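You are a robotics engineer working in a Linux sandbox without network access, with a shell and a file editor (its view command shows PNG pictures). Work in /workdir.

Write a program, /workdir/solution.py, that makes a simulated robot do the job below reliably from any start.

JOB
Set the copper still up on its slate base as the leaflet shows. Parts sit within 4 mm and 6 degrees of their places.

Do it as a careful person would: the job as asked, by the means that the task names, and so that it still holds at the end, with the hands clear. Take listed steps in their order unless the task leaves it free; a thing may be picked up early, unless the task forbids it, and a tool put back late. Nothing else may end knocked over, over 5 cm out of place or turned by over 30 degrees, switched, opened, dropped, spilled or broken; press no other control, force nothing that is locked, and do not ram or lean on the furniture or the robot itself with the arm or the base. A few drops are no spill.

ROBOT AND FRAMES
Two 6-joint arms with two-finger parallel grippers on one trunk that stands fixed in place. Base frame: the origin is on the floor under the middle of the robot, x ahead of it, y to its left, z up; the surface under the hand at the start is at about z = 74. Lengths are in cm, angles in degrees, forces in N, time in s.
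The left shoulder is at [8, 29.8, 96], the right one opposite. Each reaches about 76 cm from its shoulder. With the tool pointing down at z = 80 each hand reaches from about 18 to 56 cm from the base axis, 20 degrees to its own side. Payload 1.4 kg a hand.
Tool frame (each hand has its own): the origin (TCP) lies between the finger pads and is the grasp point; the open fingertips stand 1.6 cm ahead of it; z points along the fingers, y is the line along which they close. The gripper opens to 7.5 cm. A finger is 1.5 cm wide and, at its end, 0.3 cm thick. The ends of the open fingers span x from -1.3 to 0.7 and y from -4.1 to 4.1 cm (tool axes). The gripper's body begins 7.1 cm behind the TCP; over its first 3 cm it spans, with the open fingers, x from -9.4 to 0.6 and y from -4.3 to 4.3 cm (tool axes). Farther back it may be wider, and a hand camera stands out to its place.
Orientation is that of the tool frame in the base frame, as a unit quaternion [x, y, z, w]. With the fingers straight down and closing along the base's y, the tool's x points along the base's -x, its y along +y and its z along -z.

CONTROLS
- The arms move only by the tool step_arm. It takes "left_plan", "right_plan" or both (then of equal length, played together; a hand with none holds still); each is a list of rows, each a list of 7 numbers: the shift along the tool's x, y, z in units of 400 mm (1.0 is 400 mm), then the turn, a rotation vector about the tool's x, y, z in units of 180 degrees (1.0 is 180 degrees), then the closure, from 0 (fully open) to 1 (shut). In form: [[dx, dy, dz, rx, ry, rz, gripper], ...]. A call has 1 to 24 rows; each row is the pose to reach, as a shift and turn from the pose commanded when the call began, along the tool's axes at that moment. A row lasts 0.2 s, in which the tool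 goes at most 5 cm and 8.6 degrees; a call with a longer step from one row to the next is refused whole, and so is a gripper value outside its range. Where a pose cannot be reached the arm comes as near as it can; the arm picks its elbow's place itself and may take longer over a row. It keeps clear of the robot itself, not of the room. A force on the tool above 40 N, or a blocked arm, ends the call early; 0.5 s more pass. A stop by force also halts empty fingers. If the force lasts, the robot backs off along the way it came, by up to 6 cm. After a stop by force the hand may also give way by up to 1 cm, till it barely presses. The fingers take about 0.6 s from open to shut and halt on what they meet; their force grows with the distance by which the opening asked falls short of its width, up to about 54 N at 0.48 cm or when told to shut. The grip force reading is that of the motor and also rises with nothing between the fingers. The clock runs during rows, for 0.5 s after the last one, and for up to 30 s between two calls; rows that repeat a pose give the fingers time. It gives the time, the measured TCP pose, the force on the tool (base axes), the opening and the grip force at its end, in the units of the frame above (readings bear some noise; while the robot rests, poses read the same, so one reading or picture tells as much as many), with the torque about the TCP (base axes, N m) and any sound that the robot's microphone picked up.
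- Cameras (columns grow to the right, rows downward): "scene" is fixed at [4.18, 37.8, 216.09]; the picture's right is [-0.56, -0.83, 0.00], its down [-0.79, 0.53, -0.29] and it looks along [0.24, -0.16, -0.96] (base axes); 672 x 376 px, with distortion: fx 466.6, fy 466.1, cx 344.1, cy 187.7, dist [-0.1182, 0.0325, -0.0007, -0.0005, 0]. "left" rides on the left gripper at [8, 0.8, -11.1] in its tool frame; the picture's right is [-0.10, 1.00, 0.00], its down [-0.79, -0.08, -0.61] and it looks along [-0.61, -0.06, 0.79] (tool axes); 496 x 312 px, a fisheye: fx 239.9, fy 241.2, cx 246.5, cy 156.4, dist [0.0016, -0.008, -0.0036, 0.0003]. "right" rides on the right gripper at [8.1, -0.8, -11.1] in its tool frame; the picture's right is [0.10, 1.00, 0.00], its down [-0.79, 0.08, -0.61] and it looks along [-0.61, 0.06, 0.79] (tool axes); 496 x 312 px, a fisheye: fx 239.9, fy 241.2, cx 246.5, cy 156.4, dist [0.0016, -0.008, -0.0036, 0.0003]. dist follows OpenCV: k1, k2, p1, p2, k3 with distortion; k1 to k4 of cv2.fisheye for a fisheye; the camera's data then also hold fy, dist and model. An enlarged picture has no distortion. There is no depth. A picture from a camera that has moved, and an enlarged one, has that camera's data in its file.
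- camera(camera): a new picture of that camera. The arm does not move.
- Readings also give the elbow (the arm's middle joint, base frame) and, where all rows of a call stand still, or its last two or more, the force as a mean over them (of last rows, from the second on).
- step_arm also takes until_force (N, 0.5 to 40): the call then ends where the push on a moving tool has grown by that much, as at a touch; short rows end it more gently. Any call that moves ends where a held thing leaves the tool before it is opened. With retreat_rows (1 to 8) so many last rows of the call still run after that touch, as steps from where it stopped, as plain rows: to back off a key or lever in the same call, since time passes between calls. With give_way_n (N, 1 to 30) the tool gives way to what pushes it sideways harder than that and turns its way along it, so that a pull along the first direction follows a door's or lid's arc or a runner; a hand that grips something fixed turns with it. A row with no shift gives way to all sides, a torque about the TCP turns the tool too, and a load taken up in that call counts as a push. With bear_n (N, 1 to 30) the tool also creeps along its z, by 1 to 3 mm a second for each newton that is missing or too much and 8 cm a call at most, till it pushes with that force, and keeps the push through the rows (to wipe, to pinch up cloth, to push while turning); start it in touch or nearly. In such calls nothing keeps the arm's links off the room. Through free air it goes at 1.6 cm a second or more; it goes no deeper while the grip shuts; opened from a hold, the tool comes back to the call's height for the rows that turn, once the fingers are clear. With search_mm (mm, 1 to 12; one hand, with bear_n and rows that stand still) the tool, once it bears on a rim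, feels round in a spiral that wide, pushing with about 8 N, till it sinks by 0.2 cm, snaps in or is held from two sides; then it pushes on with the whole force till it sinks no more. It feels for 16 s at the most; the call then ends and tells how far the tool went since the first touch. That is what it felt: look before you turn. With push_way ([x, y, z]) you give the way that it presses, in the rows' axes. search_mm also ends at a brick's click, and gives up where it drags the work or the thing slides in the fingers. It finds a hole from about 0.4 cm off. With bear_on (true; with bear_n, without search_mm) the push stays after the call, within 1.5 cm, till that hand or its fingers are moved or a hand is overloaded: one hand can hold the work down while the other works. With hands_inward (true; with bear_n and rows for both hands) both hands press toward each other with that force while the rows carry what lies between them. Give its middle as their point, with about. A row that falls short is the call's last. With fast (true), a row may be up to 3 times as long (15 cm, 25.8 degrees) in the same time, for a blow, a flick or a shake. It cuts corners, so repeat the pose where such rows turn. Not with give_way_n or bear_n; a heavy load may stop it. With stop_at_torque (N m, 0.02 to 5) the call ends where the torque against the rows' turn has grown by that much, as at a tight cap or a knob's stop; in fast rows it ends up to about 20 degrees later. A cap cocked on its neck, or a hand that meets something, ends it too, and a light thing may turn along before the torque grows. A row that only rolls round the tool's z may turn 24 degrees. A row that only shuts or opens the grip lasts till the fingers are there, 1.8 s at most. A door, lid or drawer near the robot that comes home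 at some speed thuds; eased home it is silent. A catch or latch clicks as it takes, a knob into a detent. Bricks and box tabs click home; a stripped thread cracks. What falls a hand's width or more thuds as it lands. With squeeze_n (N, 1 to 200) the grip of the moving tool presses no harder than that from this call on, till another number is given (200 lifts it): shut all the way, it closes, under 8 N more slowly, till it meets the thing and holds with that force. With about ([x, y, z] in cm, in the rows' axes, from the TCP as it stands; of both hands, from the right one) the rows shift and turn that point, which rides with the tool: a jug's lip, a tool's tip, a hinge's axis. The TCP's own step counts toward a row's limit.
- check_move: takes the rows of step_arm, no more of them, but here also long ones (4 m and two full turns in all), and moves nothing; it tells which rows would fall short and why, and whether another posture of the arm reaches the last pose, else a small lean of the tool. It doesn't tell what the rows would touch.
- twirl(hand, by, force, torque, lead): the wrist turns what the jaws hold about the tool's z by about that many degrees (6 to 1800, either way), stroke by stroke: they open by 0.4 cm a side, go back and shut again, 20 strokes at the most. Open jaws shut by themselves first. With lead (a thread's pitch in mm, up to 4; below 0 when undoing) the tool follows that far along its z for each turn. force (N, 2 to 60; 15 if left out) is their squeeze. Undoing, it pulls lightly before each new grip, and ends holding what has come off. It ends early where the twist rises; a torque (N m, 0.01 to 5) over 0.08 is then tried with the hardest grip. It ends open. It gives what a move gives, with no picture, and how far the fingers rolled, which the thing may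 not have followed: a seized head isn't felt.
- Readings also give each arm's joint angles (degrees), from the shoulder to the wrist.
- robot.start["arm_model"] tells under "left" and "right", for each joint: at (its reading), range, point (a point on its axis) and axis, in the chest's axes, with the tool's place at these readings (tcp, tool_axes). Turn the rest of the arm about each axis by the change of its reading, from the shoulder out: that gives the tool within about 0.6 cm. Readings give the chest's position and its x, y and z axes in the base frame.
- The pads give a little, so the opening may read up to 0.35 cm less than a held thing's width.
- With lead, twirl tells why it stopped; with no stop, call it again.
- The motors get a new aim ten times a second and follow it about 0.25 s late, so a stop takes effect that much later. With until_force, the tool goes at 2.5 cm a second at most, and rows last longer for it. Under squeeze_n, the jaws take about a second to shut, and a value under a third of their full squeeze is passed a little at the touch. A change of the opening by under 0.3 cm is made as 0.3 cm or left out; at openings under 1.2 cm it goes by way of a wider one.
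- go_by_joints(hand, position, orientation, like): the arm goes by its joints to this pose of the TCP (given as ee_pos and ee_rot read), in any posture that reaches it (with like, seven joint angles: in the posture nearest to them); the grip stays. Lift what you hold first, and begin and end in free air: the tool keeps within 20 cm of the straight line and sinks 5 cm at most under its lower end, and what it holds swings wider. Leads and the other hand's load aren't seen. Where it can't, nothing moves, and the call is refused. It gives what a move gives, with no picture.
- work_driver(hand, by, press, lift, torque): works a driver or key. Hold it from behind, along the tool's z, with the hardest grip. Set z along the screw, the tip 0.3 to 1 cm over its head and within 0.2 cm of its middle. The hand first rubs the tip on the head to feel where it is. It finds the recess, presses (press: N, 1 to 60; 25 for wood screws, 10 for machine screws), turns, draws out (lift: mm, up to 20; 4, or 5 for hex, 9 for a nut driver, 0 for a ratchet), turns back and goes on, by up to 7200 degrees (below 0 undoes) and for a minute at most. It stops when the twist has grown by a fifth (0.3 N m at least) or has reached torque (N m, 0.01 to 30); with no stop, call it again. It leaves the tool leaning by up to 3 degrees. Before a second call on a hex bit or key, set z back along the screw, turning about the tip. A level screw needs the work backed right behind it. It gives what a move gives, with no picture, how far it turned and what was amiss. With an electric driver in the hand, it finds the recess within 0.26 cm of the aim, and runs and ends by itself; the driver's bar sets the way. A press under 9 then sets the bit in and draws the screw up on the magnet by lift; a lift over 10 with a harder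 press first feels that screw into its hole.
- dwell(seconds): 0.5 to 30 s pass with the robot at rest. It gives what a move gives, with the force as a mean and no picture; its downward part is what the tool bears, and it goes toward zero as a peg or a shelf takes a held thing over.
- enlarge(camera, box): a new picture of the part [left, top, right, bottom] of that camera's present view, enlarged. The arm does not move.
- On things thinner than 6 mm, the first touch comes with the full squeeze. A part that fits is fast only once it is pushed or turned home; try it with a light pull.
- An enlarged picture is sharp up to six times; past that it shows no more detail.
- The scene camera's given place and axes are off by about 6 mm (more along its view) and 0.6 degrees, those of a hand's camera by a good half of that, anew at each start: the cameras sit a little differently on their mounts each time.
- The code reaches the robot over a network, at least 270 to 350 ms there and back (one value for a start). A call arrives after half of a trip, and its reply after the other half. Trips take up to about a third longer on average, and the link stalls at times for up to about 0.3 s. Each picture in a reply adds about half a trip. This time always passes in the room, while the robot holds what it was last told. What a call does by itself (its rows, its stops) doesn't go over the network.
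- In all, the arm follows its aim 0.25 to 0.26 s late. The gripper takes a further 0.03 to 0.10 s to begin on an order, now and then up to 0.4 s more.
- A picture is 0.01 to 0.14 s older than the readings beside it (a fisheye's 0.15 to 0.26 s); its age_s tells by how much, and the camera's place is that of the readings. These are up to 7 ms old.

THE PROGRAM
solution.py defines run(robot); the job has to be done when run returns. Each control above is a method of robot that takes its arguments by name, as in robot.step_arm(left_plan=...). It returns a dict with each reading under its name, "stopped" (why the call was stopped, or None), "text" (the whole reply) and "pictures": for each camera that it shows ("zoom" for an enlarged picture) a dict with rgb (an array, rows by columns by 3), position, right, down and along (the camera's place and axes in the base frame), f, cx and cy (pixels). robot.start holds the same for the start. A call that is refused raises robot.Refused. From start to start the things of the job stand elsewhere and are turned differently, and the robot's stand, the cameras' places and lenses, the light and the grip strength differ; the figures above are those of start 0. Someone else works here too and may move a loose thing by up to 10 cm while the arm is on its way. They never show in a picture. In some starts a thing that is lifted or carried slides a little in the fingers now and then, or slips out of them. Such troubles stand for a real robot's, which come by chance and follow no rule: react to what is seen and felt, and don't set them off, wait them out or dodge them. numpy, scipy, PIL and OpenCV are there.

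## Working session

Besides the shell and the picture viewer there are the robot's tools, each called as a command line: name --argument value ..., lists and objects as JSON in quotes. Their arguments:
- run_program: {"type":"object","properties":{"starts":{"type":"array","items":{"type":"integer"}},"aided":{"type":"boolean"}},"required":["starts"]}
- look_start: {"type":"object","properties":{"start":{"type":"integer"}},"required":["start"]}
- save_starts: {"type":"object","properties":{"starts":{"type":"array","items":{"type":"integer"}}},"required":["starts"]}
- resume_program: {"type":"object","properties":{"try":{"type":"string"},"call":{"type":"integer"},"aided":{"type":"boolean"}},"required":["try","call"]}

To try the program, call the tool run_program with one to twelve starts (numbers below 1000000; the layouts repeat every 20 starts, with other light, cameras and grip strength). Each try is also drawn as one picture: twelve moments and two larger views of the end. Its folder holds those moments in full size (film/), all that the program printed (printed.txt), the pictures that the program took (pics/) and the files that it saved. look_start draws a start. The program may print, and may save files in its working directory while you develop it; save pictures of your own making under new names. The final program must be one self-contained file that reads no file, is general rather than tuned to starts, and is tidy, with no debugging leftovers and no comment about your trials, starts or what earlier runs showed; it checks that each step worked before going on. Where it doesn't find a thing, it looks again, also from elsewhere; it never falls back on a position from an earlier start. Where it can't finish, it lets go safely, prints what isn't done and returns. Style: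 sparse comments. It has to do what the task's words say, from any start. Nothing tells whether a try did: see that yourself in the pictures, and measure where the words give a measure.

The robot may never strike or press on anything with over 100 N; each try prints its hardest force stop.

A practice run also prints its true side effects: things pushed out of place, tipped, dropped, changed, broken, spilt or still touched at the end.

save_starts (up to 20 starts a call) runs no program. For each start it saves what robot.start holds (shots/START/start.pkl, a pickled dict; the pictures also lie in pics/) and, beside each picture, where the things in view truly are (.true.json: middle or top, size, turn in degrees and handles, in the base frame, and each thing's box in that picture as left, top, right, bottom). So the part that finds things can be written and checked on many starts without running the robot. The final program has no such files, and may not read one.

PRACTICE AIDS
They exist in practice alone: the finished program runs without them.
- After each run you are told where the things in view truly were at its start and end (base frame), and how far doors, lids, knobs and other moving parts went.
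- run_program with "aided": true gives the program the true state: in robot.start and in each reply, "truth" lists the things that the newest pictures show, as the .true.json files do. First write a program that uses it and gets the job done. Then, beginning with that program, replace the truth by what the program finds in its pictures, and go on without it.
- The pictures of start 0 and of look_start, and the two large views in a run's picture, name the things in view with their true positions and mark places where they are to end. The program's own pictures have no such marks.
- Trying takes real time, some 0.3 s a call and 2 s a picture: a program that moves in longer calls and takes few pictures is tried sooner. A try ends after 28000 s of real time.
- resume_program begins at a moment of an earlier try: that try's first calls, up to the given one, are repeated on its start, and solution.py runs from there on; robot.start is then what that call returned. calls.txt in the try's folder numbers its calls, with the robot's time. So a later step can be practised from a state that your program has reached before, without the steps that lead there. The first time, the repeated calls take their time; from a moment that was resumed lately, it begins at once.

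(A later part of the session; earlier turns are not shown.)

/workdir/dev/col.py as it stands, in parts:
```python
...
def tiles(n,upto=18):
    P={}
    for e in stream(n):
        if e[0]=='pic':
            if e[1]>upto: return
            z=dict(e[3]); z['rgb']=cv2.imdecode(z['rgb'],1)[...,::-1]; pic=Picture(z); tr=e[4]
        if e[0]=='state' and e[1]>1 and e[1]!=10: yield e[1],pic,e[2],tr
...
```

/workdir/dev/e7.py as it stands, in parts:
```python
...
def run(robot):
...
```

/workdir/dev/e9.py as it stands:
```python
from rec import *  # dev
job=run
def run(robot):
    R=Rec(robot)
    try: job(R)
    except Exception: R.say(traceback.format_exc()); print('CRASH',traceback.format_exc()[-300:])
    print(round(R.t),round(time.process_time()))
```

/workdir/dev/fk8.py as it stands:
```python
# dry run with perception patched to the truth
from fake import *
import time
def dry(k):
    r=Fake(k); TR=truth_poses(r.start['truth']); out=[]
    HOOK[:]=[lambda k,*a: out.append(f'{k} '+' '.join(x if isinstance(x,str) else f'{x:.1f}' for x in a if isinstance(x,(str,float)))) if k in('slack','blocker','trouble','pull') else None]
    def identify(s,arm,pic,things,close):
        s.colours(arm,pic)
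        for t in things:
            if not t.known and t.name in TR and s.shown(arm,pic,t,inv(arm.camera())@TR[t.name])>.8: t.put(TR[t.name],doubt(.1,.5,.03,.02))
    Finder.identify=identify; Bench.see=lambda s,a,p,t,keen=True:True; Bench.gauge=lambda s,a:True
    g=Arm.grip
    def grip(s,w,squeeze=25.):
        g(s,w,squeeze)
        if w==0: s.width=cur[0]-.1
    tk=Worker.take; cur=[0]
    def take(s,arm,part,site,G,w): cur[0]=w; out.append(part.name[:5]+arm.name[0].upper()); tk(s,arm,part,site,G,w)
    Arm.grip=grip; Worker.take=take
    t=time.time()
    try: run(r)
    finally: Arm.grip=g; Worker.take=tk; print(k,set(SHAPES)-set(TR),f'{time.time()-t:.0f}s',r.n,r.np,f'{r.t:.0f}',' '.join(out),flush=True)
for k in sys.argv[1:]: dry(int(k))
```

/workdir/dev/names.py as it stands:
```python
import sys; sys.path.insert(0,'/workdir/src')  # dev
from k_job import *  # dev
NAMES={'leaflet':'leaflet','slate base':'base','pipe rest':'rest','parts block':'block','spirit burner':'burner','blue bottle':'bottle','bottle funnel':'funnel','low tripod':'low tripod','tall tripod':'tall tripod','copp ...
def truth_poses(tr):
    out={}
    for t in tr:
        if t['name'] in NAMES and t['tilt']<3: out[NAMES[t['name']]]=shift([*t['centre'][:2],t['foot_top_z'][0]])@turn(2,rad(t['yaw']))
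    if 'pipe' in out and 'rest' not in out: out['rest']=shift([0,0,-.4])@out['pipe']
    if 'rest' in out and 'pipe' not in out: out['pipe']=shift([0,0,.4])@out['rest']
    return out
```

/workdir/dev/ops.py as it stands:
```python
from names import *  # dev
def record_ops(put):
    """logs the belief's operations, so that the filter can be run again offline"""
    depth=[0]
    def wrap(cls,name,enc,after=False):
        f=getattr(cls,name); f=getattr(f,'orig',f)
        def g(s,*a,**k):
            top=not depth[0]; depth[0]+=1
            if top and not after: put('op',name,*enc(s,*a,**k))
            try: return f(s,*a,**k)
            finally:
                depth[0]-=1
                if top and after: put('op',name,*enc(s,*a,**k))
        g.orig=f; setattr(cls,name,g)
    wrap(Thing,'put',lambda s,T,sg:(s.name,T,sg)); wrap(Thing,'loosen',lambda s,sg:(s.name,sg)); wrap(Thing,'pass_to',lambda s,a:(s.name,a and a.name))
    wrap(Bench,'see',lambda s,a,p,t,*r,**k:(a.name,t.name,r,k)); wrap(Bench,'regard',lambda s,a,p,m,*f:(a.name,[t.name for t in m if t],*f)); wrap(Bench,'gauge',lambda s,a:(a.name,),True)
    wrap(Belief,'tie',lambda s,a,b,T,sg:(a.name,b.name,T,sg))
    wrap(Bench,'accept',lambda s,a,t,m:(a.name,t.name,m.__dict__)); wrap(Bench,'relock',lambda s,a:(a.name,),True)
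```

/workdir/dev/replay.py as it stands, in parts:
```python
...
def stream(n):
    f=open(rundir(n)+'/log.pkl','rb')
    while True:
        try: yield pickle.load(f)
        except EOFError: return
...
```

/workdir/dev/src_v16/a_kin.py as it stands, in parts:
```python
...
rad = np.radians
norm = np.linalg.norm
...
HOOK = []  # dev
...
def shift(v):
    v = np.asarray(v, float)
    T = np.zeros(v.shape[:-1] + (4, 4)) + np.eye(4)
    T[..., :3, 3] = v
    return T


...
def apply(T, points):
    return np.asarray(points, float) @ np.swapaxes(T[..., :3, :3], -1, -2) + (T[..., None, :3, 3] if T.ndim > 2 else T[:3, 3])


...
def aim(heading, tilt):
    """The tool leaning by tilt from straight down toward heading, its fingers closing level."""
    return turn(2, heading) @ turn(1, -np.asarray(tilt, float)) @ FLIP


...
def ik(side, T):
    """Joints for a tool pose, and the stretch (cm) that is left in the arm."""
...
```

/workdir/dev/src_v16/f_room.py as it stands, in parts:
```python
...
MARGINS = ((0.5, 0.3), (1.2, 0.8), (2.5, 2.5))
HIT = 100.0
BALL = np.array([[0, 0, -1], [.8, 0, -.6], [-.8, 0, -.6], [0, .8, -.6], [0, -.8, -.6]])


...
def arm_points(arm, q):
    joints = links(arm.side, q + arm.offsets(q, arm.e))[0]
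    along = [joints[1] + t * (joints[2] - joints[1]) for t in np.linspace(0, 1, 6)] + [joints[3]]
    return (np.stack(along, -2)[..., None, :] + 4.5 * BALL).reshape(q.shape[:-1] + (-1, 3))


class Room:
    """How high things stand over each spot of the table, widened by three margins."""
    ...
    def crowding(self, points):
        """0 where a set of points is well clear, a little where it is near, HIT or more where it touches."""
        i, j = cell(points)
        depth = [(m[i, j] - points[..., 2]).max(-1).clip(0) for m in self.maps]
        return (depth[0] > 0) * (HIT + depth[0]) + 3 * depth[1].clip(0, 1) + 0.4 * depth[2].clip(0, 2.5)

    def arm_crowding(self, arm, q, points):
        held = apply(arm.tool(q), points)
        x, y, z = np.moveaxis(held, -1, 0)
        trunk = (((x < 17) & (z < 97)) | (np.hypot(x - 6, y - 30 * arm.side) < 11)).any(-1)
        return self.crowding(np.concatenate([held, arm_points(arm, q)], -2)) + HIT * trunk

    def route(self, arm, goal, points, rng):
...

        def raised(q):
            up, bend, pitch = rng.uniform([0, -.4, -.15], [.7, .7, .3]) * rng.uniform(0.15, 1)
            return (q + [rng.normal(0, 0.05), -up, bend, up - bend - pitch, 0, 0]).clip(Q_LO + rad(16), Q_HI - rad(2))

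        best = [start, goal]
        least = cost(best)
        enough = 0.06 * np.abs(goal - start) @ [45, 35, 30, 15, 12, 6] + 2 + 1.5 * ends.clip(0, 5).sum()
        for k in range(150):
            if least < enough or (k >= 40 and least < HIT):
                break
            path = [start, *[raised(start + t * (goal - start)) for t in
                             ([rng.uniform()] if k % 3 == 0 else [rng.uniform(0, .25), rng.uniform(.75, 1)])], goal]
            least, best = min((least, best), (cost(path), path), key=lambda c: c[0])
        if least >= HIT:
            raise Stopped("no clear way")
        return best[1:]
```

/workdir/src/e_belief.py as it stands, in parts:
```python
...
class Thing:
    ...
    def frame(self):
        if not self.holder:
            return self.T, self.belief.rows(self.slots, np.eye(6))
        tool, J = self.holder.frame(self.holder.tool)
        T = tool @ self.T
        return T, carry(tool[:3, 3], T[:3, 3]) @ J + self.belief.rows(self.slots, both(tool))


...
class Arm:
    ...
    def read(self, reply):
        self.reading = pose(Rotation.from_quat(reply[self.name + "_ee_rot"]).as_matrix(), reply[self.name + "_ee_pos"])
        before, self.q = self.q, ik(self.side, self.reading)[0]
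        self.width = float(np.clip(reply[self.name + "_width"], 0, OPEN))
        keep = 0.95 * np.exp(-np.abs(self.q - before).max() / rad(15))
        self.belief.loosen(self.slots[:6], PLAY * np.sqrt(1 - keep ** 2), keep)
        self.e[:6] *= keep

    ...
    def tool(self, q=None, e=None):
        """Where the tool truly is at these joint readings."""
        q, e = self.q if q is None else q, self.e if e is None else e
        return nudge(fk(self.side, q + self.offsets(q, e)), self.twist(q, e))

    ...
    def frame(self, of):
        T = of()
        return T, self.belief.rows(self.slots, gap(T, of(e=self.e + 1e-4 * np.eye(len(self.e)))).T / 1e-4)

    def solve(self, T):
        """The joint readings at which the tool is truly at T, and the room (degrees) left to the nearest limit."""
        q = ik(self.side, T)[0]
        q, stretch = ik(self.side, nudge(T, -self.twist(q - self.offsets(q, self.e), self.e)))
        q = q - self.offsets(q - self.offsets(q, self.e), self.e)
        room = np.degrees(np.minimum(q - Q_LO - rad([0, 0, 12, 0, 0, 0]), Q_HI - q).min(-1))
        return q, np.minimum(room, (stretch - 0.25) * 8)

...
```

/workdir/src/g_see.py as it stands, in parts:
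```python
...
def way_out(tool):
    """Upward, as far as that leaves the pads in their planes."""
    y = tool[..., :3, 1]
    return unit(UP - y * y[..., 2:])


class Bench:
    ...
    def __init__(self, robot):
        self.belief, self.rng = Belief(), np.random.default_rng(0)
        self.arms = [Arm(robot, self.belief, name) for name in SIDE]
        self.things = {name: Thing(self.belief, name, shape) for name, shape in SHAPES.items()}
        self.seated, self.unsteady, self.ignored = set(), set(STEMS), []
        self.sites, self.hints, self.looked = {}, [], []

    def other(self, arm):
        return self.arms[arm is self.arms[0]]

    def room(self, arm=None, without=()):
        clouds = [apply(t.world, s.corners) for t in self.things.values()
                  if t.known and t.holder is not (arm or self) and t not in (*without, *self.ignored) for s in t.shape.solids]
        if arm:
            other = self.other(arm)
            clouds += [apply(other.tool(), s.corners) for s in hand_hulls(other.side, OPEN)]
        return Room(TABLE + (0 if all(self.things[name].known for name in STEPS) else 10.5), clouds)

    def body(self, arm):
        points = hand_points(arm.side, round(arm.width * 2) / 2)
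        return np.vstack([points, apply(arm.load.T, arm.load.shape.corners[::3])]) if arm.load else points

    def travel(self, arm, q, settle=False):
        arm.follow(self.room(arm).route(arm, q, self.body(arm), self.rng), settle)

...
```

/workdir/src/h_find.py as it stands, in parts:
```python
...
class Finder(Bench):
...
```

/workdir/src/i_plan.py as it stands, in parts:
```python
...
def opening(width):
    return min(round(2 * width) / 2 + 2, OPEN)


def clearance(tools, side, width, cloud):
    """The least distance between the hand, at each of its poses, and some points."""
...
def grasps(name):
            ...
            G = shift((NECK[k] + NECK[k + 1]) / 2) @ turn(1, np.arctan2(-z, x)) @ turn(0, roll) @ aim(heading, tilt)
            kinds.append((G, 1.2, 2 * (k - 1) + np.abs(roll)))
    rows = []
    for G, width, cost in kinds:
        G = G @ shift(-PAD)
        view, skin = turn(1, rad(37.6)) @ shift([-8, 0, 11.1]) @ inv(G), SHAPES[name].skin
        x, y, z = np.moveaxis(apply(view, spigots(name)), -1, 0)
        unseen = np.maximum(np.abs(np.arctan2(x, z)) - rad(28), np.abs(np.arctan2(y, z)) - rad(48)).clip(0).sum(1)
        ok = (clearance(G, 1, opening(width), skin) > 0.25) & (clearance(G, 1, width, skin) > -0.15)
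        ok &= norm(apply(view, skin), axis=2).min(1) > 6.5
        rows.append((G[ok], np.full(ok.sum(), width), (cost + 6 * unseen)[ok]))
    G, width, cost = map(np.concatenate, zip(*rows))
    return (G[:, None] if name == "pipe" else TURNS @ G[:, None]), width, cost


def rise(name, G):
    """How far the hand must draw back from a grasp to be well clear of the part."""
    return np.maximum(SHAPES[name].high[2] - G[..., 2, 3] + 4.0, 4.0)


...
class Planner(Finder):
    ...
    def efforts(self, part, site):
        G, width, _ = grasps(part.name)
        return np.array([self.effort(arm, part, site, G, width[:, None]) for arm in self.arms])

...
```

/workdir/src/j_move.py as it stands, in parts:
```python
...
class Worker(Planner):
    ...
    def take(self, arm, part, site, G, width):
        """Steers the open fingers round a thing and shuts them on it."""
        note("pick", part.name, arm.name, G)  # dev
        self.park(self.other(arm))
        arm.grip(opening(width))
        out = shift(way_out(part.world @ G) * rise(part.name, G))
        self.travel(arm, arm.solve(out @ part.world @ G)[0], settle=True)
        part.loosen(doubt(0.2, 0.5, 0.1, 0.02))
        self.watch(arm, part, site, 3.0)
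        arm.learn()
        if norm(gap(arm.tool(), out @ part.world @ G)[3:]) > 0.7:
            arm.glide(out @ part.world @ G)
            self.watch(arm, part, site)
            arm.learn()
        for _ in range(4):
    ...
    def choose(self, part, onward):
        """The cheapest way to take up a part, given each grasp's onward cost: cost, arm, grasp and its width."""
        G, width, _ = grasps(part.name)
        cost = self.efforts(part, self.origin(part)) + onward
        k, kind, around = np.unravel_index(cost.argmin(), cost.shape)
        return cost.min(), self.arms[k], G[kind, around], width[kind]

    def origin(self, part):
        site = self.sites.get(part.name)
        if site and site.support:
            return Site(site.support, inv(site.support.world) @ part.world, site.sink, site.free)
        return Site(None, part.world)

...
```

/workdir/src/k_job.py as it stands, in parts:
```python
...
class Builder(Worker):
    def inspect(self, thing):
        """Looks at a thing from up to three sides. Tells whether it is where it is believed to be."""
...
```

```bash
cd /workdir/dev; python3 - <<'E'
from names import *
for r,z,t in [(32,108,30),(36,108,30),(40,110,40),(34,112,40)]:
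    q,s=ik(1,shift([6+r,30,z])@aim(0,rad(t))); print(r,z,t,np.degrees(q).round(),s)
E
python3 - <<'E'
import re
p='/workdir/src/f_room.py'; s=open(p).read()
s=s.replace('''        def raised(q):
            up, bend, pitch = rng.uniform([0, -.4, -.15], [.7, .7, .3]) * rng.uniform(0.15, 1)
            return''','''        def raised(q, toward_high):
            up, bend, pitch = rng.uniform([0, -.4, -.15], [.7, .7, .3]) * rng.uniform(0.15, 1)
            if toward_high:
                q = q + rng.uniform(0.2, 1) * (HIGH - q) * [0, 1, 1, 1, 1, 0]
                up, bend, pitch = rng.normal(0, 0.05, 3)
            return''')
s=s.replace("raised(start + t * (goal - start)) for t in","raised(start + t * (goal - start), k % 4 == 3) for t in")
s=s.replace("HIT = 100.0\n","HIT = 100.0\nHIGH = rad([0, -10, 85, 70, 0, 0])\n")
s=s.replace('''        trunk = (((x < 17) & (z < 97)) | (np.hypot(x - 6, y - 30 * arm.side) < 11)).any(-1)
        return self.crowding(np.concatenate([held, arm_points(arm, q)], -2)) + HIT * trunk''','''        trunk = np.minimum(np.maximum(x - 17, z - 97), np.hypot(x - 6, y - 30 * arm.side) - 11).min(-1)
        return self.crowding(np.concatenate([held, arm_points(arm, q)], -2)) + HIT * (trunk < 0) + 0.5 * (2 - trunk).clip(0)''')
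open(p,'w').write(s)
E
(timeout 560 python3 fk8.py 0 1 2 3 4 5 6 7 8 9 > /tmp/o1 2>&1 &) ; timeout 560 python3 fk8.py 10 11 12 13 14 15 16 17 18 19 2>&1 | grep -v "is set up" | cut -c1-300; sleep 5; grep -v "is set up" /tmp/o1 | cut -c1-300
```

```text
32 108 30 [ 0. -4. 88. 66. -0.  0.] 10.383412404463627
36 108 30 [ 0.  5. 79. 66. -0.  0.] 8.136643502793703
40 110 40 [ 0.  5. 78. 57. -0.  0.] 7.878450651340657
34 112 40 [ 0. -6. 84. 62. -0.  0.] 9.39219421822601
10 {'leaflet'} 8s 273 157 793 slack 67.7 burneL bottlL funneR low tL tall R potL buckeR steamL coilR columL baskeL domeL pipeR thermR thermL
Stopped: not found: coil
Not in place: burner, bottle, funnel, low tripod, tall tripod, pot, bucket, steam plate, coil, column, basket, dome, pipe, thermometer
11 {'coil', 'block', 'leaflet'} 3s 71 60 232 
12 {'leaflet'} 7s 265 156 759 slack 68.0 burneL bottlL blocker bucket buckeR funneR low tL tall R potL buckeR steamL coilL columL baskeL domeL pipeL thermL
13 {'leaflet'} 7s 259 148 747 slack 39.1 burneL bottlR funneR low tL tall R potL buckeL steamL coilR columL baskeL domeL pipeL thermR
14 {'leaflet'} 8s 281 158 824 slack 55.0 burneL bottlR funneR low tL tall L potL buckeR steamL coilR columR baskeR domeL pipeL pipeR thermR
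15 {'leaflet'} 7s 274 152 782 slack 10.3 baseL pull 3.0 pull -0.0 burneL bottlR funneR low tL tall R potL buckeR steamL coilR columL baskeL domeL pipeL thermL
16 {'leaflet'} 7s 273 157 786 slack 69.1 burneL bottlR funneR low tL tall R potL buckeR steamL coilR columL baskeL domeL pipeR thermR thermL
Stopped: the thermometer would not be seated
Not in place: thermometer
17 {'leaflet'} 10s 250 142 731 slack 68.1 burneL bottlR funneR low tL tall R potL buckeR steamL coilL columL baskeL domeL pipeL
18 {'leaflet'} 6s 258 148 746 slack 52.1 burneL bottlL funneR low tL tall R potL buckeR steamL coilL columL baskeL domeL pipeR thermL
19 {'leaflet'} 7s 276 157 794 slack 61.6 burneL bottlR funneR low tL tall R potL buckeR steamL coilR columL baskeL domeL pipeL thermR thermL
Stopped: the pipe would not be seated
Not in place: pipe, thermometer
0 {'leaflet'} 13s 237 130 669 slack 64.2 burneL bottlR funneR low tL tall R potL buckeR steamL coilL columL baskeL domeL pipeR trouble no clear way pipeR trouble no clear way pipeR trouble no clear way pipeR trouble no clear way pipeR trouble no clear way pipeR trouble no clear way pipeR trouble no 
1 {'leaflet'} 7s 253 148 730 slack 67.7 burneL bottlR funneR low tL tall R potL buckeR steamL coilR columL baskeL domeL pipeL thermL
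2 {'leaflet'} 7s 257 148 738 slack 70.4 burneR bottlR funneR low tL tall R potL buckeR steamL coilR columL baskeL domeL pipeL thermR
3 {'leaflet', 'block'} 7s 255 149 735 slack 72.0 burneL bottlR funneR low tR tall R potL buckeR steamR coilR columL baskeR domeR pipeR thermR
4 {'leaflet', 'block'} 6s 262 157 746 slack 63.7 burneL bottlL funneL low tL tall R potL buckeL steamL coilL columL baskeL domeL pipeL thermR thermL
5 {'leaflet'} 7s 262 150 754 slack 58.2 burneL bottlR funneL low tL tall R potL buckeR steamL coilR columL baskeL domeL pipeL thermL
6 {'leaflet'} 9s 323 185 928 slack 14.4 baseR pull 1.5 pull -0.0 burneR bottlR funneR low tL low tR tall R potL potR buckeR steamL steamR coilR columR baskeR domeR pipeR thermL thermR
7 {'leaflet'} 7s 259 148 754 slack 72.2 burneL bottlR funneR low tL tall R potL buckeR steamL coilR columL baskeL domeL pipeL thermR
8 {'leaflet'} 8s 279 153 796 slack -23.9 baseR pull 7.5 pull -0.0 burneL bottlR funneR low tL tall R potL buckeR steamL coilR columL baskeL domeL pipeL thermL
```

```bash
cd /workdir/dev; tail -2 /tmp/o1 | cut -c1-200; cat > /tmp/d1.py <<'E'
import sys; sys.path.insert(0,'/workdir/dev'); sys.argv=sys.argv[:1]
from fk8 import *
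np.set_printoptions(precision=1,suppress=True,linewidth=200)
rt=Room.route
def route(s,arm,goal,points,rng):
    try: return rt(s,arm,goal,points,rng)
    except Stopped:
        print(np.degrees([arm.aimed,goal]))
        Q=np.linspace(arm.aimed,goal,15); print(s.arm_crowding(arm,Q,points)); print(arm.tool(Q)[:,:3,3].T); H=apply(arm.tool(Q),points); print(H[...,0].min(1),np.hypot(H[...,0]-6,H[...,1]-30*arm.side).min(1)); 
        import inspect; b=inspect.stack()[1].frame.f_locals['self']; print([f.function for f in inspect.stack()[1:5]],b.other(arm).tool()[:3,3],arm.tool(goal)); raise SystemExit
Room.route=route
dry(0)
E
python3 /tmp/d1.py 2>&1 | cut -c1-220 | head -60
```

```text
The still is set up.
9 {'leaflet'} 6s 260 148 754 slack 71.9 burneL bottlR funneR low tL tall R potL buckeR steamL coilR columL baskeL domeL pipeL thermR
[[-43.3  -4.   91.3  71.9  -1.1  -2.3]
 [ 34.3  47.1  93.3  -4.3  63.8   1.6]]
[  0.    0.    0.    0.    0.    0.    0.    0.    0.    0.    0.    0.    0.    1.  106.9]
[[ 27.   31.8  36.4  40.5  44.2  47.2  49.5  50.9  51.5  51.3  50.1  48.1  45.3  41.8  37.7]
 [-50.  -48.5 -46.2 -43.1 -39.3 -34.9 -30.1 -24.8 -19.4 -13.9  -8.5  -3.3   1.6   5.9   9.6]
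 [105.  103.6 102.2 100.7  99.3  97.8  96.3  94.9  93.4  91.9  90.4  88.9  87.4  85.9  84.4]]
[15.9 19.2 22.5 25.8 28.9 31.8 34.2 36.1 37.5 38.3 38.7 38.5 37.7 36.4 34.6] [15.  17.6 20.  22.3 24.5 26.5 28.4 30.1 31.6 33.  34.3 35.3 36.2 36.9 37.4]
['travel', 'take', 'take', 'transfer'] [ 27.  50. 105.] [[-0.6 -0.8 -0.3 37.7]
 [-0.4  0.   0.9  9.6]
 [-0.7  0.6 -0.3 84.4]
 [ 0.   0.   0.   1. ]]
0 {'leaflet'} 6s 229 130 659 slack 64.2 burneL bottlR funneR low tL tall R potL buckeR steamL coilL columL baskeL domeL pipeR
```

```bash
cd /workdir/dev; python3 - <<'E'
p='/workdir/src/i_plan.py'; s=open(p).read()
s=s.replace('''        ok = (clearance(G, 1, opening(width), skin) > 0.25) & (clearance(G, 1, width, skin) > -0.15)
        ok &= norm(apply(view, skin), axis=2).min(1) > 6.5
''','''        ok = (norm(apply(view, skin), axis=2).min(1) > 6.5) & (clearance(G, 1, width, skin) > -0.15)
        for back in (0, 2, 4.5):
            ok[ok] = clearance(shift(back * way_out(G[ok])) @ G[ok], 1, opening(width), skin) > 0.25
''')
open(p,'w').write(s)
p='/workdir/src/j_move.py'; s=open(p).read()
s=s.replace('''        out = shift(way_out(part.world @ G) * rise(part.name, G))
        self.travel(''','''        self.tried.append((part, (part.world @ G)[:3, :3]))
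        outs = shift(np.outer(rise(part.name, G) + np.arange(0, 9, 1.5), way_out(part.world @ G)))
        out = outs[np.argmax(self.room(arm).arm_crowding(arm, arm.solve(outs @ part.world @ G)[0], self.body(arm)) < HIT)]
        self.travel(''')
s=s.replace('''        cost = self.efforts(part, self.origin(part)) + onward
''','''        cost = self.efforts(part, self.origin(part)) + onward
        for thing, R in self.tried:
            cost = cost + 4 * (thing is part) * np.exp(-(((part.world @ G)[..., :3, :3] - R) ** 2).sum((-1, -2)) / 0.25)
''')
open(p,'w').write(s)
p='/workdir/src/g_see.py'; s=open(p).read()
s=s.replace("self.sites, self.hints, self.looked = {}, [], []","self.sites, self.hints, self.looked, self.tried = {}, [], [], []")
open(p,'w').write(s)
E
grep -n "funnel" -A2 ../src/d_parts.py | head -4; grep -n '"funnel": Shape' -A2 src_v16/d_parts.py
(timeout 560 python3 fk8.py 0 1 2 3 4 5 6 7 8 9 > /tmp/o1 2>&1 &) ; timeout 560 python3 fk8.py 10 12 13 14 15 16 18 19 2>&1 | grep -v "is set up" | cut -c1-200| sed 's/burne. bottl. funne.//'; sleep 25; grep -v "is set up" /tmp/o1 | cut -c1-200 | sed 's/burne. bottl. funne.//'
```

```text
52:    "funnel": Shape(Lathe(.29, 0, .37, 0, .47, .12, .47, 1.08, .89, 1.08, .89, 1.38, 1.8, 2.46, 1.8, 3.28, 1.69, 3.28,
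53-                          1.69, 2.48, .29, .87)),
54-    "low tripod": tripod(5.4),
--
44:    "funnel": Shape(Lathe(.29, 0, .37, 0, .47, .12, .47, 1.07, .88, 1.07, .88, 1.37, 1.78, 2.43, 1.78, 3.24, 1.67, 3.24,
45-                          1.67, 2.45, .29, .86)),
46-    "low tripod": tripod(5.4),
10 {'leaflet'} 11s 273 157 793 slack 67.7  low tL tall R potL buckeR steamL coilR columL baskeL domeL pipeR thermR thermL
12 {'leaflet'} 7s 265 156 759 slack 68.0 burneL bottlL blocker bucket buckeR funneR low tL tall R potL buckeR steamL coilL columL baskeL domeL pipeL thermL
13 {'leaflet'} 7s 259 148 747 slack 39.1  low tL tall R potL buckeL steamL coilR columL baskeL domeL pipeL thermR
14 {'leaflet'} 8s 281 158 824 slack 55.0  low tL tall L potL buckeR steamL coilR columR baskeR domeL pipeL pipeR thermR
15 {'leaflet'} 7s 274 152 782 slack 10.3 baseL pull 3.0 pull -0.0  low tL tall R potL buckeR steamL coilR columL baskeL domeL pipeL thermL
16 {'leaflet'} 7s 273 157 786 slack 69.1  low tL tall R potL buckeR steamL coilR columL baskeL domeL pipeR thermR thermL
18 {'leaflet'} 5s 258 148 746 slack 52.1  low tL tall R potL buckeR steamL coilL columL baskeL domeL pipeR thermL
19 {'leaflet'} 6s 276 157 797 slack 61.6  low tL tall R potL buckeR steamL coilR columL baskeL domeL pipeL thermR thermL
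0 {'leaflet'} 12s 263 148 759 slack 64.2  low tL tall R potL buckeR steamL coilL columL baskeL domeL pipeR trouble no clear way pipeR thermR
1 {'leaflet'} 7s 253 148 730 slack 67.7  low tL tall R potL buckeR steamL coilR columL baskeL domeL pipeL thermL
2 {'leaflet'} 7s 257 148 738 slack 70.4  low tL tall R potL buckeR steamL coilR columL baskeL domeL pipeL thermR
3 {'leaflet', 'block'} 6s 255 149 735 slack 72.0  low tR tall R potL buckeR steamR coilR columL baskeR domeR pipeR thermR
4 {'leaflet', 'block'} 7s 262 157 746 slack 63.7  low tL tall R potL buckeL steamL coilL columL baskeL domeL pipeL thermR thermL
5 {'leaflet'} 7s 262 150 754 slack 58.2  low tL tall R potL buckeR steamL coilR columL baskeL domeL pipeL thermL
6 {'leaflet'} 8s 323 185 931 slack 14.4 baseR pull 1.5 pull -0.0  low tL low tR tall R potL potR buckeR steamL steamR coilR columR baskeR domeR pipeR thermL thermR
7 {'leaflet'} 6s 259 148 754 slack 72.2  low tL tall R potL buckeR steamL coilR columL baskeL domeL pipeL thermR
8 {'leaflet'} 7s 279 153 796 slack -23.9 baseR pull 7.5 pull -0.0  low tL tall R potL buckeR steamL coilR columL baskeL domeL pipeL thermL
9 {'leaflet'} 6s 260 148 754 slack 71.9  low tL tall R potL buckeR steamL coilR columL baskeL domeL pipeL thermR
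```

```bash
cd /workdir/dev; python3 - <<'E'
p='/workdir/src/d_parts.py'; s=open(p).read()
s=s.replace('''.47, 1.08, .89, 1.08, .89, 1.38, 1.8, 2.46, 1.8, 3.28, 1.69, 3.28,
                          1.69, 2.48, .29, .87)),''','''.47, 1.07, .89, 1.07, .89, 1.38, 1.79, 2.45, 1.79, 3.27, 1.68, 3.27,
                          1.68, 2.47, .29, .87)),''')
open(p,'w').write(s)
E
cat > /tmp/d2.py <<'E'
import sys; sys.path.insert(0,'/workdir/dev')
from col import *
import time
n='16.23'; L=stream(n); st=next(L)[1]
class R: start=st
b=Finder(R); A={a.name:a for a in b.arms}
HOOK[:]=[lambda k,*a:print('  ',k,a[0],int(a[1]),np.round(a[2:5],2),a[6].round(1)) if k=='sighted' else None]
for k,pic,s,tr in tiles(n,7):
    a=A[s['arm']]; a.q=s['q']; a.e=s['e']; t=time.time()
    b.belief.P[a.slots[:,None],a.slots]*=.01
    b.identify(a,pic,[t for t in b.things.values() if not t.known],False); print(k,round(time.time()-t,1),[m for m,t in b.things.items() if t.known],len(b.hints))
E
python3 /tmp/d2.py | cut -c1-200; ./build.sh k names.py ops.py rec.py e9.py
```

```text
   sighted base 0 [1.01 0.   1.  ] [47.7 -7.1 75.3]
   sighted bucket 0 [1.   0.69 1.  ] [ 55.8 -41.6  76.6]
2 4.2 ['base', 'bucket'] 0
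   sighted low tripod 0 [1. 0. 1.] [49.9 12.9 76.7]
   sighted thermometer 1 [0.59 0.   1.  ] [75.2  4.3 76.3]
3 3.7 ['base', 'low tripod', 'bucket'] 1
   sighted basket 0 [0.75 0.   1.  ] [33.6 12.1 76.3]
   sighted rest 0 [0.72 0.   0.83] [ 27.7 -18.1  76.4]
   sighted thermometer 1 [0.5  0.   0.94] [70.4  3.3 75.5]
   sighted funnel 1 [0.49 0.   0.73] [67.2  6.4 75.3]
4 2.4 ['base', 'rest', 'low tripod', 'bucket', 'basket'] 1
5 3.7 ['base', 'rest', 'low tripod', 'bucket', 'basket'] 1
   sighted pot 0 [1.01 0.   0.76] [52.2 38.4 77.3]
6 4.2 ['base', 'rest', 'low tripod', 'bucket', 'basket'] 2
   sighted pot 0 [0.97 0.   0.66] [52.2 38.4 77.3]
7 3.8 ['base', 'rest', 'low tripod', 'bucket', 'basket'] 3
1938 /workdir/solution.py
```

run_program --starts '[40,46,48,51,52,55]' --aided true

```text
start 40: the program ran to its end; ended at 1171 s after 542 calls; force stops 0; side effects: none; picture: runs/017_start40/film.png
truly, at the start (base frame, cm): slate base middle [53.5, 6.7, 75.2], turned 143.0 degrees; spirit burner middle [33.3, 41.5, 75.8], turned -35.0 degrees; low tripod middle [45.6, 34.0, 76.7], turned 91.0 degrees; copper pot middle [48.3, 55.9, 77.3], turned -78.0 degrees; steam plate middle [64.3, 28.6, 75.3], turned -153.0 degrees; copper column middle [36.1, 52.7, 76.9], turned 178.0 degrees; lavender basket middle [54.5, 29.1, 76.2], turned 83.0 degrees; copper dome middle [35.8, 30.5, 76.9], turned 87.0 degrees; blue bottle middle [54.1, -13.7, 76.7], turned 143.0 degrees; bottle funnel middle [44.2, -22.4, 75.6], turned 10.0 degrees; tall tripod middle [32.8, -39.9, 78.9], turned 75.0 degrees; cooling bucket middle [51.6, -27.7, 77.5], turned 74.0 degrees; cooling coil middle [29.8, -10.6, 78.9], turned 115.0 degrees; swan-neck pipe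 middle [34.3, 10.6, 78.0], turned -97.0 degrees; dial thermometer middle [52.3, -38.7, 75.3], turned -81.0 degrees; parts block middle [34.0, -25.0, 75.0], turned -90.0 degrees
truly, at the end (base frame, cm): slate base middle [53.5, 6.7, 75.2], turned 143.0 degrees; spirit burner middle [58.7, 2.7, 77.6], turned -124.0 degrees; low tripod middle [58.7, 2.8, 78.5], turned 23.0 degrees; copper pot middle [58.7, 2.8, 83.8], turned -154.0 degrees; steam plate middle [58.6, 2.8, 87.1], turned -165.0 degrees; copper column middle [58.6, 2.9, 89.2], turned -149.0 degrees; lavender basket middle [58.8, 2.9, 91.1], turned 116.0 degrees; copper dome middle [58.6, 2.9, 94.2], turned 114.0 degrees; blue bottle middle [48.4, 10.6, 78.5], turned -168.0 degrees; bottle funnel middle [48.4, 10.6, 81.8], turned 76.0 degrees; tall tripod middle [48.2, 10.7, 80.7], turned 143.0 degrees; cooling bucket middle [48.2, 10.8, 88.4], turned 81.0 degrees; cooling coil middle [48.2, 10.7, 88.9], turned -175.0 degrees; swan-neck pipe middle [53.4, 6.8, 96.4], turned 143.0 degrees; dial thermometer middle [52.3, -38.7, 75.3], turned -81.0 degrees; parts block middle [34.0, -25.0, 75.0], turned -90.0 degrees
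Stopped: the thermometer would not be seated
Not in place: thermometer
1171 95

start 46: the program ran to its end; ended at 1349 s after 651 calls; force stops 0; side effects: none; picture: runs/017_start46/film.png
truly, at the start (base frame, cm): slate base middle [66.7, -12.9, 75.2], turned 161.0 degrees; spirit burner middle [63.1, 5.2, 75.8], turned 14.0 degrees; low tripod middle [58.4, 40.3, 76.7], turned -126.0 degrees; copper pot middle [63.8, 24.0, 77.3], turned 79.0 degrees; steam plate middle [46.4, 42.1, 75.3], turned 50.0 degrees; copper column middle [50.7, 27.5, 76.9], turned -98.0 degrees; lavender basket middle [55.3, 12.2, 76.2], turned 110.0 degrees; copper dome middle [33.5, 26.4, 76.9], turned -124.0 degrees; blue bottle middle [32.4, -47.7, 76.7], turned -160.0 degrees; bottle funnel middle [39.3, -48.9, 75.6], turned 74.0 degrees; tall tripod middle [65.0, -41.4, 78.9], turned 104.0 degrees; cooling bucket middle [55.4, -31.6, 77.5], turned 1.0 degrees; cooling coil middle [44.5, -41.3, 78.9], turned -126.0 degrees; swan-neck pipe middle [35.9, -7.7, 78.0], turned -99.0 degrees; dial thermometer middle [43.1, -9.2, 75.3], turned 155.0 degrees; parts block middle [39.0, -35.0, 75.0], turned -90.0 degrees
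truly, at the end (base frame, cm): slate base middle [66.7, -12.9, 75.2], turned 161.0 degrees; spirit burner middle [72.9, -15.0, 77.6], turned 5.0 degrees; low tripod middle [72.9, -15.0, 78.5], turned 162.0 degrees; copper pot middle [73.0, -15.0, 83.8], turned 92.0 degrees; steam plate middle [73.1, -15.0, 87.1], turned -20.0 degrees; copper column middle [73.0, -15.0, 89.2], turned -117.0 degrees; lavender basket middle [73.1, -15.0, 91.1], turned 90.0 degrees; copper dome middle [73.0, -15.0, 94.2], turned -155.0 degrees; blue bottle middle [60.4, -10.9, 78.5], turned -32.0 degrees; bottle funnel middle [60.4, -10.9, 81.8], turned 65.0 degrees; tall tripod middle [60.6, -10.9, 80.7], turned 162.0 degrees; cooling bucket middle [60.5, -10.9, 88.4], turned 55.0 degrees; cooling coil middle [60.6, -10.9, 88.9], turned -52.0 degrees; swan-neck pipe middle [66.8, -13.0, 96.4], turned 162.0 degrees; dial thermometer middle [73.0, -15.0, 99.9], turned -13.0 degrees; parts block middle [39.0, -35.0, 75.0], turned -90.0 degrees
The still is set up.
1348 77

start 48: the program ran to its end; ended at 1124 s after 528 calls; force stops 0; side effects: none; picture: runs/017_start48/film.png
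truly, at the start (base frame, cm): slate base middle [70.5, -1.3, 75.2], turned -17.0 degrees; spirit burner middle [45.1, -5.3, 75.8], turned -90.0 degrees; low tripod middle [34.4, 33.1, 76.7], turned 9.0 degrees; copper pot middle [43.7, 15.9, 77.3], turned -9.0 degrees; steam plate middle [47.7, 49.3, 75.3], turned -48.0 degrees; copper column middle [61.0, 20.3, 76.9], turned -38.0 degrees; lavender basket middle [56.6, 40.2, 76.2], turned 111.0 degrees; copper dome middle [38.3, 44.5, 76.9], turned -135.0 degrees; blue bottle middle [45.1, 3.7, 76.7], turned -177.0 degrees; bottle funnel middle [41.9, -35.1, 75.6], turned 138.0 degrees; tall tripod middle [52.0, -17.3, 78.9], turned 8.0 degrees; cooling bucket middle [67.2, -25.4, 77.5], turned 55.0 degrees; cooling coil middle [58.5, -28.8, 78.9], turned 95.0 degrees; swan-neck pipe middle [34.0, 3.7, 78.0], turned -92.0 degrees; dial thermometer middle [27.4, -14.9, 75.3], turned -98.0 degrees; parts block middle [34.0, -25.0, 75.0], turned -90.0 degrees
truly, at the end (base frame, cm): slate base middle [65.4, -3.8, 75.2], turned -13.0 degrees; spirit burner middle [59.1, -2.4, 77.6], turned -106.0 degrees; low tripod middle [59.0, -2.4, 78.5], turned -13.0 degrees; copper pot middle [59.0, -2.4, 83.8], turned -52.0 degrees; steam plate middle [58.9, -2.4, 87.1], turned -43.0 degrees; copper column middle [59.0, -2.3, 89.2], turned -70.0 degrees; lavender basket middle [59.1, -2.4, 91.1], turned 60.0 degrees; copper dome middle [59.1, -2.3, 94.2], turned -142.0 degrees; blue bottle middle [71.7, -5.4, 78.5], turned 143.0 degrees; bottle funnel middle [71.7, -5.4, 81.8], turned 126.0 degrees; tall tripod middle [71.8, -5.3, 80.7], turned -12.0 degrees; cooling bucket middle [71.8, -5.3, 88.4], turned 127.0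 degrees; cooling coil middle [71.8, -5.3, 88.9], turned 168.0 degrees; swan-neck pipe middle [65.4, -3.8, 96.4], turned -13.0 degrees; dial thermometer middle [59.1, -2.2, 99.9], turned -38.0 degrees; parts block middle [34.0, -25.0, 75.0], turned -90.0 degrees
The still is set up.
1124 77

start 51: the program ran to its end; ended at 777 s after 347 calls; force stops 0; side effects: none; picture: runs/017_start51/film.png
truly, at the start (base frame, cm): slate base middle [55.7, 5.8, 75.2], turned 1.0 degrees; spirit burner middle [42.0, 22.7, 75.8], turned 155.0 degrees; low tripod middle [48.0, 57.4, 76.7], turned -61.0 degrees; copper pot middle [48.1, 34.4, 77.3], turned -23.0 degrees; steam plate middle [41.0, 47.9, 75.3], turned 116.0 degrees; copper column middle [63.2, 49.5, 76.9], turned 161.0 degrees; lavender basket middle [57.8, 21.2, 76.2], turned 62.0 degrees; copper dome middle [30.7, 38.7, 76.9], turned -20.0 degrees; blue bottle middle [29.4, -29.3, 76.7], turned 38.0 degrees; bottle funnel middle [50.5, -22.2, 75.6], turned -126.0 degrees; tall tripod middle [73.0, -30.5, 78.9], turned -72.0 degrees; cooling bucket middle [60.9, -11.1, 77.5], turned 34.0 degrees; cooling coil middle [51.2, -9.6, 76.3], turned 98.0 degrees; swan-neck pipe middle [35.7, 6.6, 78.0], turned -102.0 degrees; dial thermometer middle [29.4, -8.2, 75.3], turned 143.0 degrees; parts block middle [40.9, -15.5, 75.0], turned -82.0 degrees
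truly, at the end (base frame, cm): slate base middle [55.7, 5.8, 75.2], turned 1.0 degrees; spirit burner middle [49.2, 5.8, 77.6], turned 68.0 degrees; low tripod middle [49.2, 5.7, 78.5], turned -120.0 degrees; copper pot middle [49.2, 5.6, 83.8], turned -18.0 degrees; steam plate middle [49.2, 5.6, 87.1], turned 9.0 degrees; copper column middle [63.2, 49.5, 76.9], turned 161.0 degrees; lavender basket middle [57.8, 21.2, 76.2], turned 62.0 degrees; copper dome middle [30.7, 38.7, 76.9], turned -20.0 degrees; blue bottle middle [62.2, 5.9, 78.5], turned -174.0 degrees; bottle funnel middle [62.2, 5.9, 81.8], turned -131.0 degrees; tall tripod middle [62.2, 5.8, 80.7], turned 2.0 degrees; cooling bucket middle [62.3, 5.9, 88.4], turned 41.0 degrees; cooling coil middle [51.2, -9.6, 76.3], turned 98.0 degrees; swan-neck pipe middle [35.7, 6.6, 78.0], turned -102.0 degrees; dial thermometer middle [29.4, -8.2, 75.3], turned 143.0 degrees
Stopped: the coil would not be seated
Not in place: coil, column, basket, dome, pipe, thermometer
777 64

start 52: the program ran to its end; ended at 1091 s after 522 calls; force stops 0; side effects: none; picture: runs/017_start52/film.png
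truly, at the start (base frame, cm): slate base middle [52.6, 18.4, 75.2], turned -85.0 degrees; spirit burner middle [24.3, 21.5, 75.8], turned -133.0 degrees; low tripod middle [51.4, 59.6, 76.7], turned -161.0 degrees; copper pot middle [52.8, 42.1, 77.3], turned 71.0 degrees; steam plate middle [37.5, 60.2, 75.3], turned -126.0 degrees; copper column middle [39.5, 50.1, 76.9], turned -18.0 degrees; lavender basket middle [31.9, 36.1, 76.2], turned -143.0 degrees; copper dome middle [26.5, 57.9, 76.9], turned -45.0 degrees; blue bottle middle [52.0, -4.6, 76.7], turned 85.0 degrees; bottle funnel middle [69.8, -1.0, 75.6], turned 97.0 degrees; tall tripod middle [51.7, -26.8, 78.9], turned -76.0 degrees; cooling bucket middle [60.1, -1.8, 77.5], turned 5.0 degrees; cooling coil middle [31.4, -28.1, 78.9], turned 45.0 degrees; swan-neck pipe middle [32.4, 10.1, 78.0], turned -93.0 degrees; dial thermometer middle [43.9, -1.1, 75.3], turned 158.0 degrees; pipe rest middle [32.4, 10.1, 76.3], turned -93.0 degrees
truly, at the end (base frame, cm): slate base middle [52.6, 18.4, 75.2], turned -85.0 degrees; spirit burner middle [52.1, 24.9, 77.6], turned -73.0 degrees; low tripod middle [52.0, 24.9, 78.5], turned 154.0 degrees; copper pot middle [52.0, 24.8, 83.8], turned 87.0 degrees; steam plate middle [52.1, 24.8, 87.1], turned -154.0 degrees; copper column middle [52.0, 24.8, 89.2], turned 1.0 degrees; lavender basket middle [52.1, 24.7, 91.1], turned -117.0 degrees; copper dome middle [52.0, 24.9, 94.2], turned -150.0 degrees; blue bottle middle [53.1, 12.0, 78.5], turned 39.0 degrees; tall tripod middle [53.1, 11.9, 80.7], turned -85.0 degrees; cooling bucket middle [53.0, 12.0, 88.4], turned -15.0 degrees; cooling coil middle [53.0, 12.0, 88.9], turned 81.0 degrees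; swan-neck pipe middle [52.5, 18.4, 96.4], turned -85.0 degrees; dial thermometer middle [52.0, 25.0, 99.9], turned 169.0 degrees; red sieve middle [40.5, -75.5, 75.3], turned -90.0 degrees
The still is set up.
1090 64

start 55: the program ran to its end; ended at 1286 s after 601 calls; force stops 0; side effects: none; picture: runs/017_start55/film.png
truly, at the start (base frame, cm): slate base middle [66.6, -0.9, 75.2], turned -27.0 degrees; spirit burner middle [44.8, 24.6, 75.8], turned -164.0 degrees; low tripod middle [53.5, 19.4, 76.7], turned 19.0 degrees; copper pot middle [62.7, 34.1, 77.3], turned -165.0 degrees; steam plate middle [48.3, 38.0, 75.3], turned 136.0 degrees; copper column middle [27.4, 40.3, 76.9], turned 54.0 degrees; lavender basket middle [38.1, 30.9, 76.2], turned -97.0 degrees; copper dome middle [45.9, 57.3, 76.9], turned 111.0 degrees; blue bottle middle [29.7, -7.0, 76.7], turned 86.0 degrees; bottle funnel middle [32.1, -1.5, 75.6], turned 82.0 degrees; tall tripod middle [56.6, -25.5, 78.9], turned 140.0 degrees; cooling bucket middle [45.9, -20.3, 77.5], turned -49.0 degrees; cooling coil middle [67.1, -17.2, 78.9], turned 145.0 degrees; swan-neck pipe middle [34.3, 10.6, 78.0], turned -121.0 degrees; dial thermometer middle [26.5, -24.6, 75.3], turned -6.0 degrees; pipe rest middle [34.3, 10.6, 76.3], turned -121.0 degrees
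truly, at the end (base frame, cm): slate base middle [64.2, -0.1, 75.2], turned -25.0 degrees; spirit burner middle [58.2, 2.7, 77.6], turned -144.0 degrees; low tripod middle [58.4, 2.6, 78.5], turned -25.0 degrees; copper pot middle [58.4, 2.6, 83.8], turned 175.0 degrees; steam plate middle [58.5, 2.5, 87.1], turned 40.0 degrees; copper column middle [58.4, 2.6, 89.2], turned -59.0 degrees; lavender basket middle [58.5, 2.7, 91.1], turned -64.0 degrees; copper dome middle [58.5, 2.6, 94.2], turned 18.0 degrees; blue bottle middle [70.1, -2.9, 78.5], turned 8.0 degrees; bottle funnel middle [70.1, -3.0, 81.8], turned 41.0 degrees; tall tripod middle [70.1, -2.9, 80.7], turned 95.0 degrees; cooling bucket middle [70.1, -3.0, 88.4], turned -95.0 degrees; cooling coil middle [70.2, -3.0, 88.9], turned 165.0 degrees; swan-neck pipe middle [64.3, -0.2, 96.4], turned -25.0 degrees; dial thermometer middle [58.5, 2.6, 99.9], turned 47.0 degrees; parts block middle [34.0, -20.0, 75.0], turned -90.0 degrees
The still is set up.
1286 96
```

```bash
cd /workdir/runs; cat > /workdir/dev/sum.sh <<'E'
#!/bin/bash
# sum.sh run.start : short digest of a log
for n in "$@"; do d=/workdir/runs/$(printf %03d ${n%.*})_start${n#*.}; echo "== $n"
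python3 - $d <<'P'
import sys,re
out=[]; low=0
for l in open(sys.argv[1]+'/log.txt'):
    w=l.split()
    if not w: continue
    if w[0]=='PICK':
        m=re.match(r'PICK (.*) (left|right) tilt (\d+) t=(\d+) c(\d+)',l); out.append(f"{'' if out else 't='+m[4]+' '}{m[1][:5]}{m[2][0].upper()}{m[3]}")
    elif w[0]=='PLACE' and 'on None' in l or w[0]=='PLACE' and re.search('on (rest|block)',l): out.append('>st')
    elif w[0]=='TROUBLE': out.append('\n  !'+l[8:].strip()+'\n ')
    elif w[0] in('STOP','SOUND','relock','dropped','blocker','Traceback'): out.append('['+' '.join(w)[:60]+']')
    elif w[0]=='placed':
        a,b,c=map(float,w[-3:])
        if a<3 and (a>.25 or abs(b)>.2 or c>3) and out[-1]!=f'({a},{b},{c})': out.append(f'({a},{b},{c})')
    elif w[0]=='hover': low=0
    elif w[0]=='lower':
        low+=1
        if float(w[2])>.5 or float(w[3])>float(w[1])+.65: out.append('miss')
print(' '.join(out))
P
done
E
chmod +x ../dev/sum.sh; ../dev/sum.sh 17.40 17.46 17.48 17.51 17.52 17.55
```

```text
== 17.40
t=186 burneL35 bottlR35 funneR35 low tL35 tall R45 potL35 buckeR45 steamL40 coilL35 columL45 baskeL50 domeL50 pipeR71 (0.68,1.01,4.52) pipeL73
== 17.46
t=97 burneR55 bottlR35 funneR35 low tL35 >st low tR55 tall R40 potL35 >st potR60 buckeR40 steamL35 >st steamR55 coilR50 columR65 baskeR60 (0.27,-0.04,0.34) domeR65 pipeR60 thermL35 >st thermR70
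== 17.48
t=94 baseR45 burneR35 bottlR60 funneR60 low tL45 tall R70 potR40 buckeR70 steamL50 coilR75 
  !the coil is not where it was t=694 c324
  coilR75 columL55 baskeL55 domeL55 pipeL70 thermL55
== 17.51
t=87 burneL35 bottlL45 
  !out of reach t=154 c56
  bottlR55 
  !out of reach t=182 c64
  bottlL55 [STOP call 85: stopped in row 9 (left hand): the held thing l] 
  !stopped in row 9 (left hand): the held thing left the tool; the commanded pose is now the measured one t=235 c85
  [dropped bottle] bottlL60 funneR55 low tL35 tall R65 potL35 buckeR60 steamL35
== 17.52
t=96 burneL35 bottlL35 [blocker bucket] buckeR35 >st funneR55 low tL35 tall R50 potL35 buckeL40 steamL35 coilL45 columL35 baskeL35 domeL35 pipeL50 (0.43,0.23,0.97) pipeR76 thermL35
== 17.55
t=187 baseL40 burneL35 miss bottlR60 funneR60 low tL40 tall R70 potL40 buckeR65 steamL40 
  !the steam plate is not where it was t=767 c345
  steamL40 coilR75 columL45 baskeL50 domeL50 pipeL60 
  !the pipe is not where it was t=1153 c533
  [relock pipe 0.56] thermL55
```

```bash
cd /workdir/runs; grep -n -A200 "PICK pipe" 017_start40/log.txt | cut -c1-150 | head -90
```

```text
419:PICK pipe right tilt 71 t=1006 c469 cpu 87
420-   p187 c475 pipe:70 rest:54 tall t:46 bottle:64 base:71
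421-   p188 c477 pipe:70 rest:66 tall t:47 base:74
422-   p189 c479 pipe:68(59) rest:76 tall t:64 base:67
423-     appr 0.01 -0.04 -0.06
424-     closed 1.13 1.20
425-   p190 c483 pipe:41 rest:84
426-PLACE pipe right on dome t=1042 c483
427-   p191 c486 pipe:54 coil:37 bucket:73 dome:67 column:65 pot:64
428-   p192 c488 pipe:53 coil:64 bucket:71 dome:81 column:74
429-     hover 2.00 0.35 1.10 1.08
430-   p193 c490 pipe:56 coil:55 bucket:67 dome:79 column:64
431-     hover 2.00 0.14 1.69 0.43
432-   p194 c492 pipe:66(58) coil:58 bucket:65 dome:77 column:66
433-     hover 1.55 0.37 1.50 0.22
434-   p195 c494 pipe:60 coil:68 bucket:71 dome:78 column:82
435-     hover 1.55 0.25 0.95 0.74
436-   p196 c496 pipe:62 coil:59 bucket:66 dome:71 column:70
437-     hover 1.55 0.23 1.34 0.27
438-   p197 c498 pipe:63 coil:57 bucket:66 dome:73 column:72
439-     hover 1.55 0.10 1.59 0.17
440-   p198 c500 pipe:52 dome:78 column:91 bucket:92 coil:96
441-     lower 0.45 0.04 0.33 0.37
442-   p199 c502 pipe:60 dome:81 column:87 bucket:88 coil:95
443-     lower 0.10 0.08 0.11 0.20
444-   p200 c506 pipe:73 dome:72 column:73 pot:75
445-     placed pipe 0.68 1.01 4.52
446-     placed pipe 0.68 1.01 4.52
447-     plan pipe 0.49
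448:PICK pipe left tilt 73 t=1088 c506 cpu 91
449-   p201 c512 pipe:79 dome:73 column:76
450-   p202 c514 pipe:75 coil:84 bucket:85 dome:76 column:85
451-     appr -0.02 0.31 0.09
452-   p203 c516 pipe:78 coil:92 bucket:88 dome:76 column:91
453-     appr 0.01 0.04 -0.09
454-     closed 1.09 1.20
455-   p204 c520 pipe:63 dome:79
456-PLACE pipe left on dome t=1121 c520
457-   p205 c522 pipe:40 coil:96 dome:78 column:90
458-   p206 c524 pipe:61 coil:83 dome:79 column:95
459-     hover 2.00 0.07 1.24 0.64
460-   p207 c526 pipe:62 coil:88 dome:81 column:96
461-     hover 2.00 0.09 1.74 0.12
462-   p208 c528 pipe:63 coil:85 dome:81 column:94
463-     hover 1.55 0.04 1.30 0.54
464-   p209 c530 pipe:65 dome:74 bucket:94 column:97 coil:87
465-     lower 0.45 0.17 0.16 0.56
466-   p210 c534 pipe:77 dome:81
467-     placed pipe 0.22 0.13 0.70
468-     plan thermometer inf
469-   p211 c537 thermo:66
470-     plan thermometer inf
471-   p212 c539 thermo:65
472-     plan thermometer inf
473-   p213 c541 thermo:62
```

```bash
cd /workdir/runs; awk '/PICK burner/{exit} {print}' 017_start40/log.txt | grep -E "sighted|gauge|^   p" | awk '/sighted/{printf "%s ", $2 substr($3,1,1) ":" $(NF-6) "/" $(NF-5); next} /^   p/{print "<-" $1; next} {print}' | cut -c1-170
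```

```text
     gauge left 0.93
     gauge right 0.88
base0:1.01/0.00 <-p3
rest0:1.18/0.00 steamp:0.96/0.00 bottle0:0.85/0.00 basket0:0.77/0.00 funnel0:0.67/0.00 thermometer1:0.55/0.00 <-p3
<-p4
steamp:1.04/0.00 funnel1:0.59/0.00 block0:0.58/0.00 <-p4
<-p5
burner0:1.02/0.00 dome0:0.94/0.00 lowt:0.80/0.00 thermometer1:0.55/0.00 <-p5
<-p6
coil0:0.94/0.47 thermometer1:0.67/0.00 <-p6
<-p7
pot0:1.01/0.50 column0:0.84/0.73 <-p7
<-p8
pipe0:0.59/0.00 thermometer1:0.50/0.00 leaflet0:0.49/0.00 <-p8
<-p9
bucket0:0.94/0.69 thermometer1:0.90/0.00 tallt:0.87/0.00 funnel0:0.79/0.00 <-p9
<-p10
thermometer1:0.89/0.00 <-p10
<-p11
thermometer1:0.68/0.00 funnel0:0.62/0.00 <-p11
<-p12
thermometer0:0.56/0.00 <-p12
<-p13
lowt:0.83/0.00 <-p13
<-p14
tallt:0.99/0.00 <-p14
<-p15
leaflet0:0.51/0.00 burner0:0.48/0.00 <-p15
<-p16
lowt:0.96/0.00 <-p16
<-p17
column0:0.98/0.00 <-p17
<-p18
pipe0:0.73/0.00 <-p18
<-p19
<-p19
<-p20
<-p20
<-p21
<-p21
<-p22
block0:1.07/0.00 steamp:0.46/0.00 <-p22
<-p23
<-p23
<-p24
<-p24
<-p25
pipe0:1.05/0.00 <-p25
```

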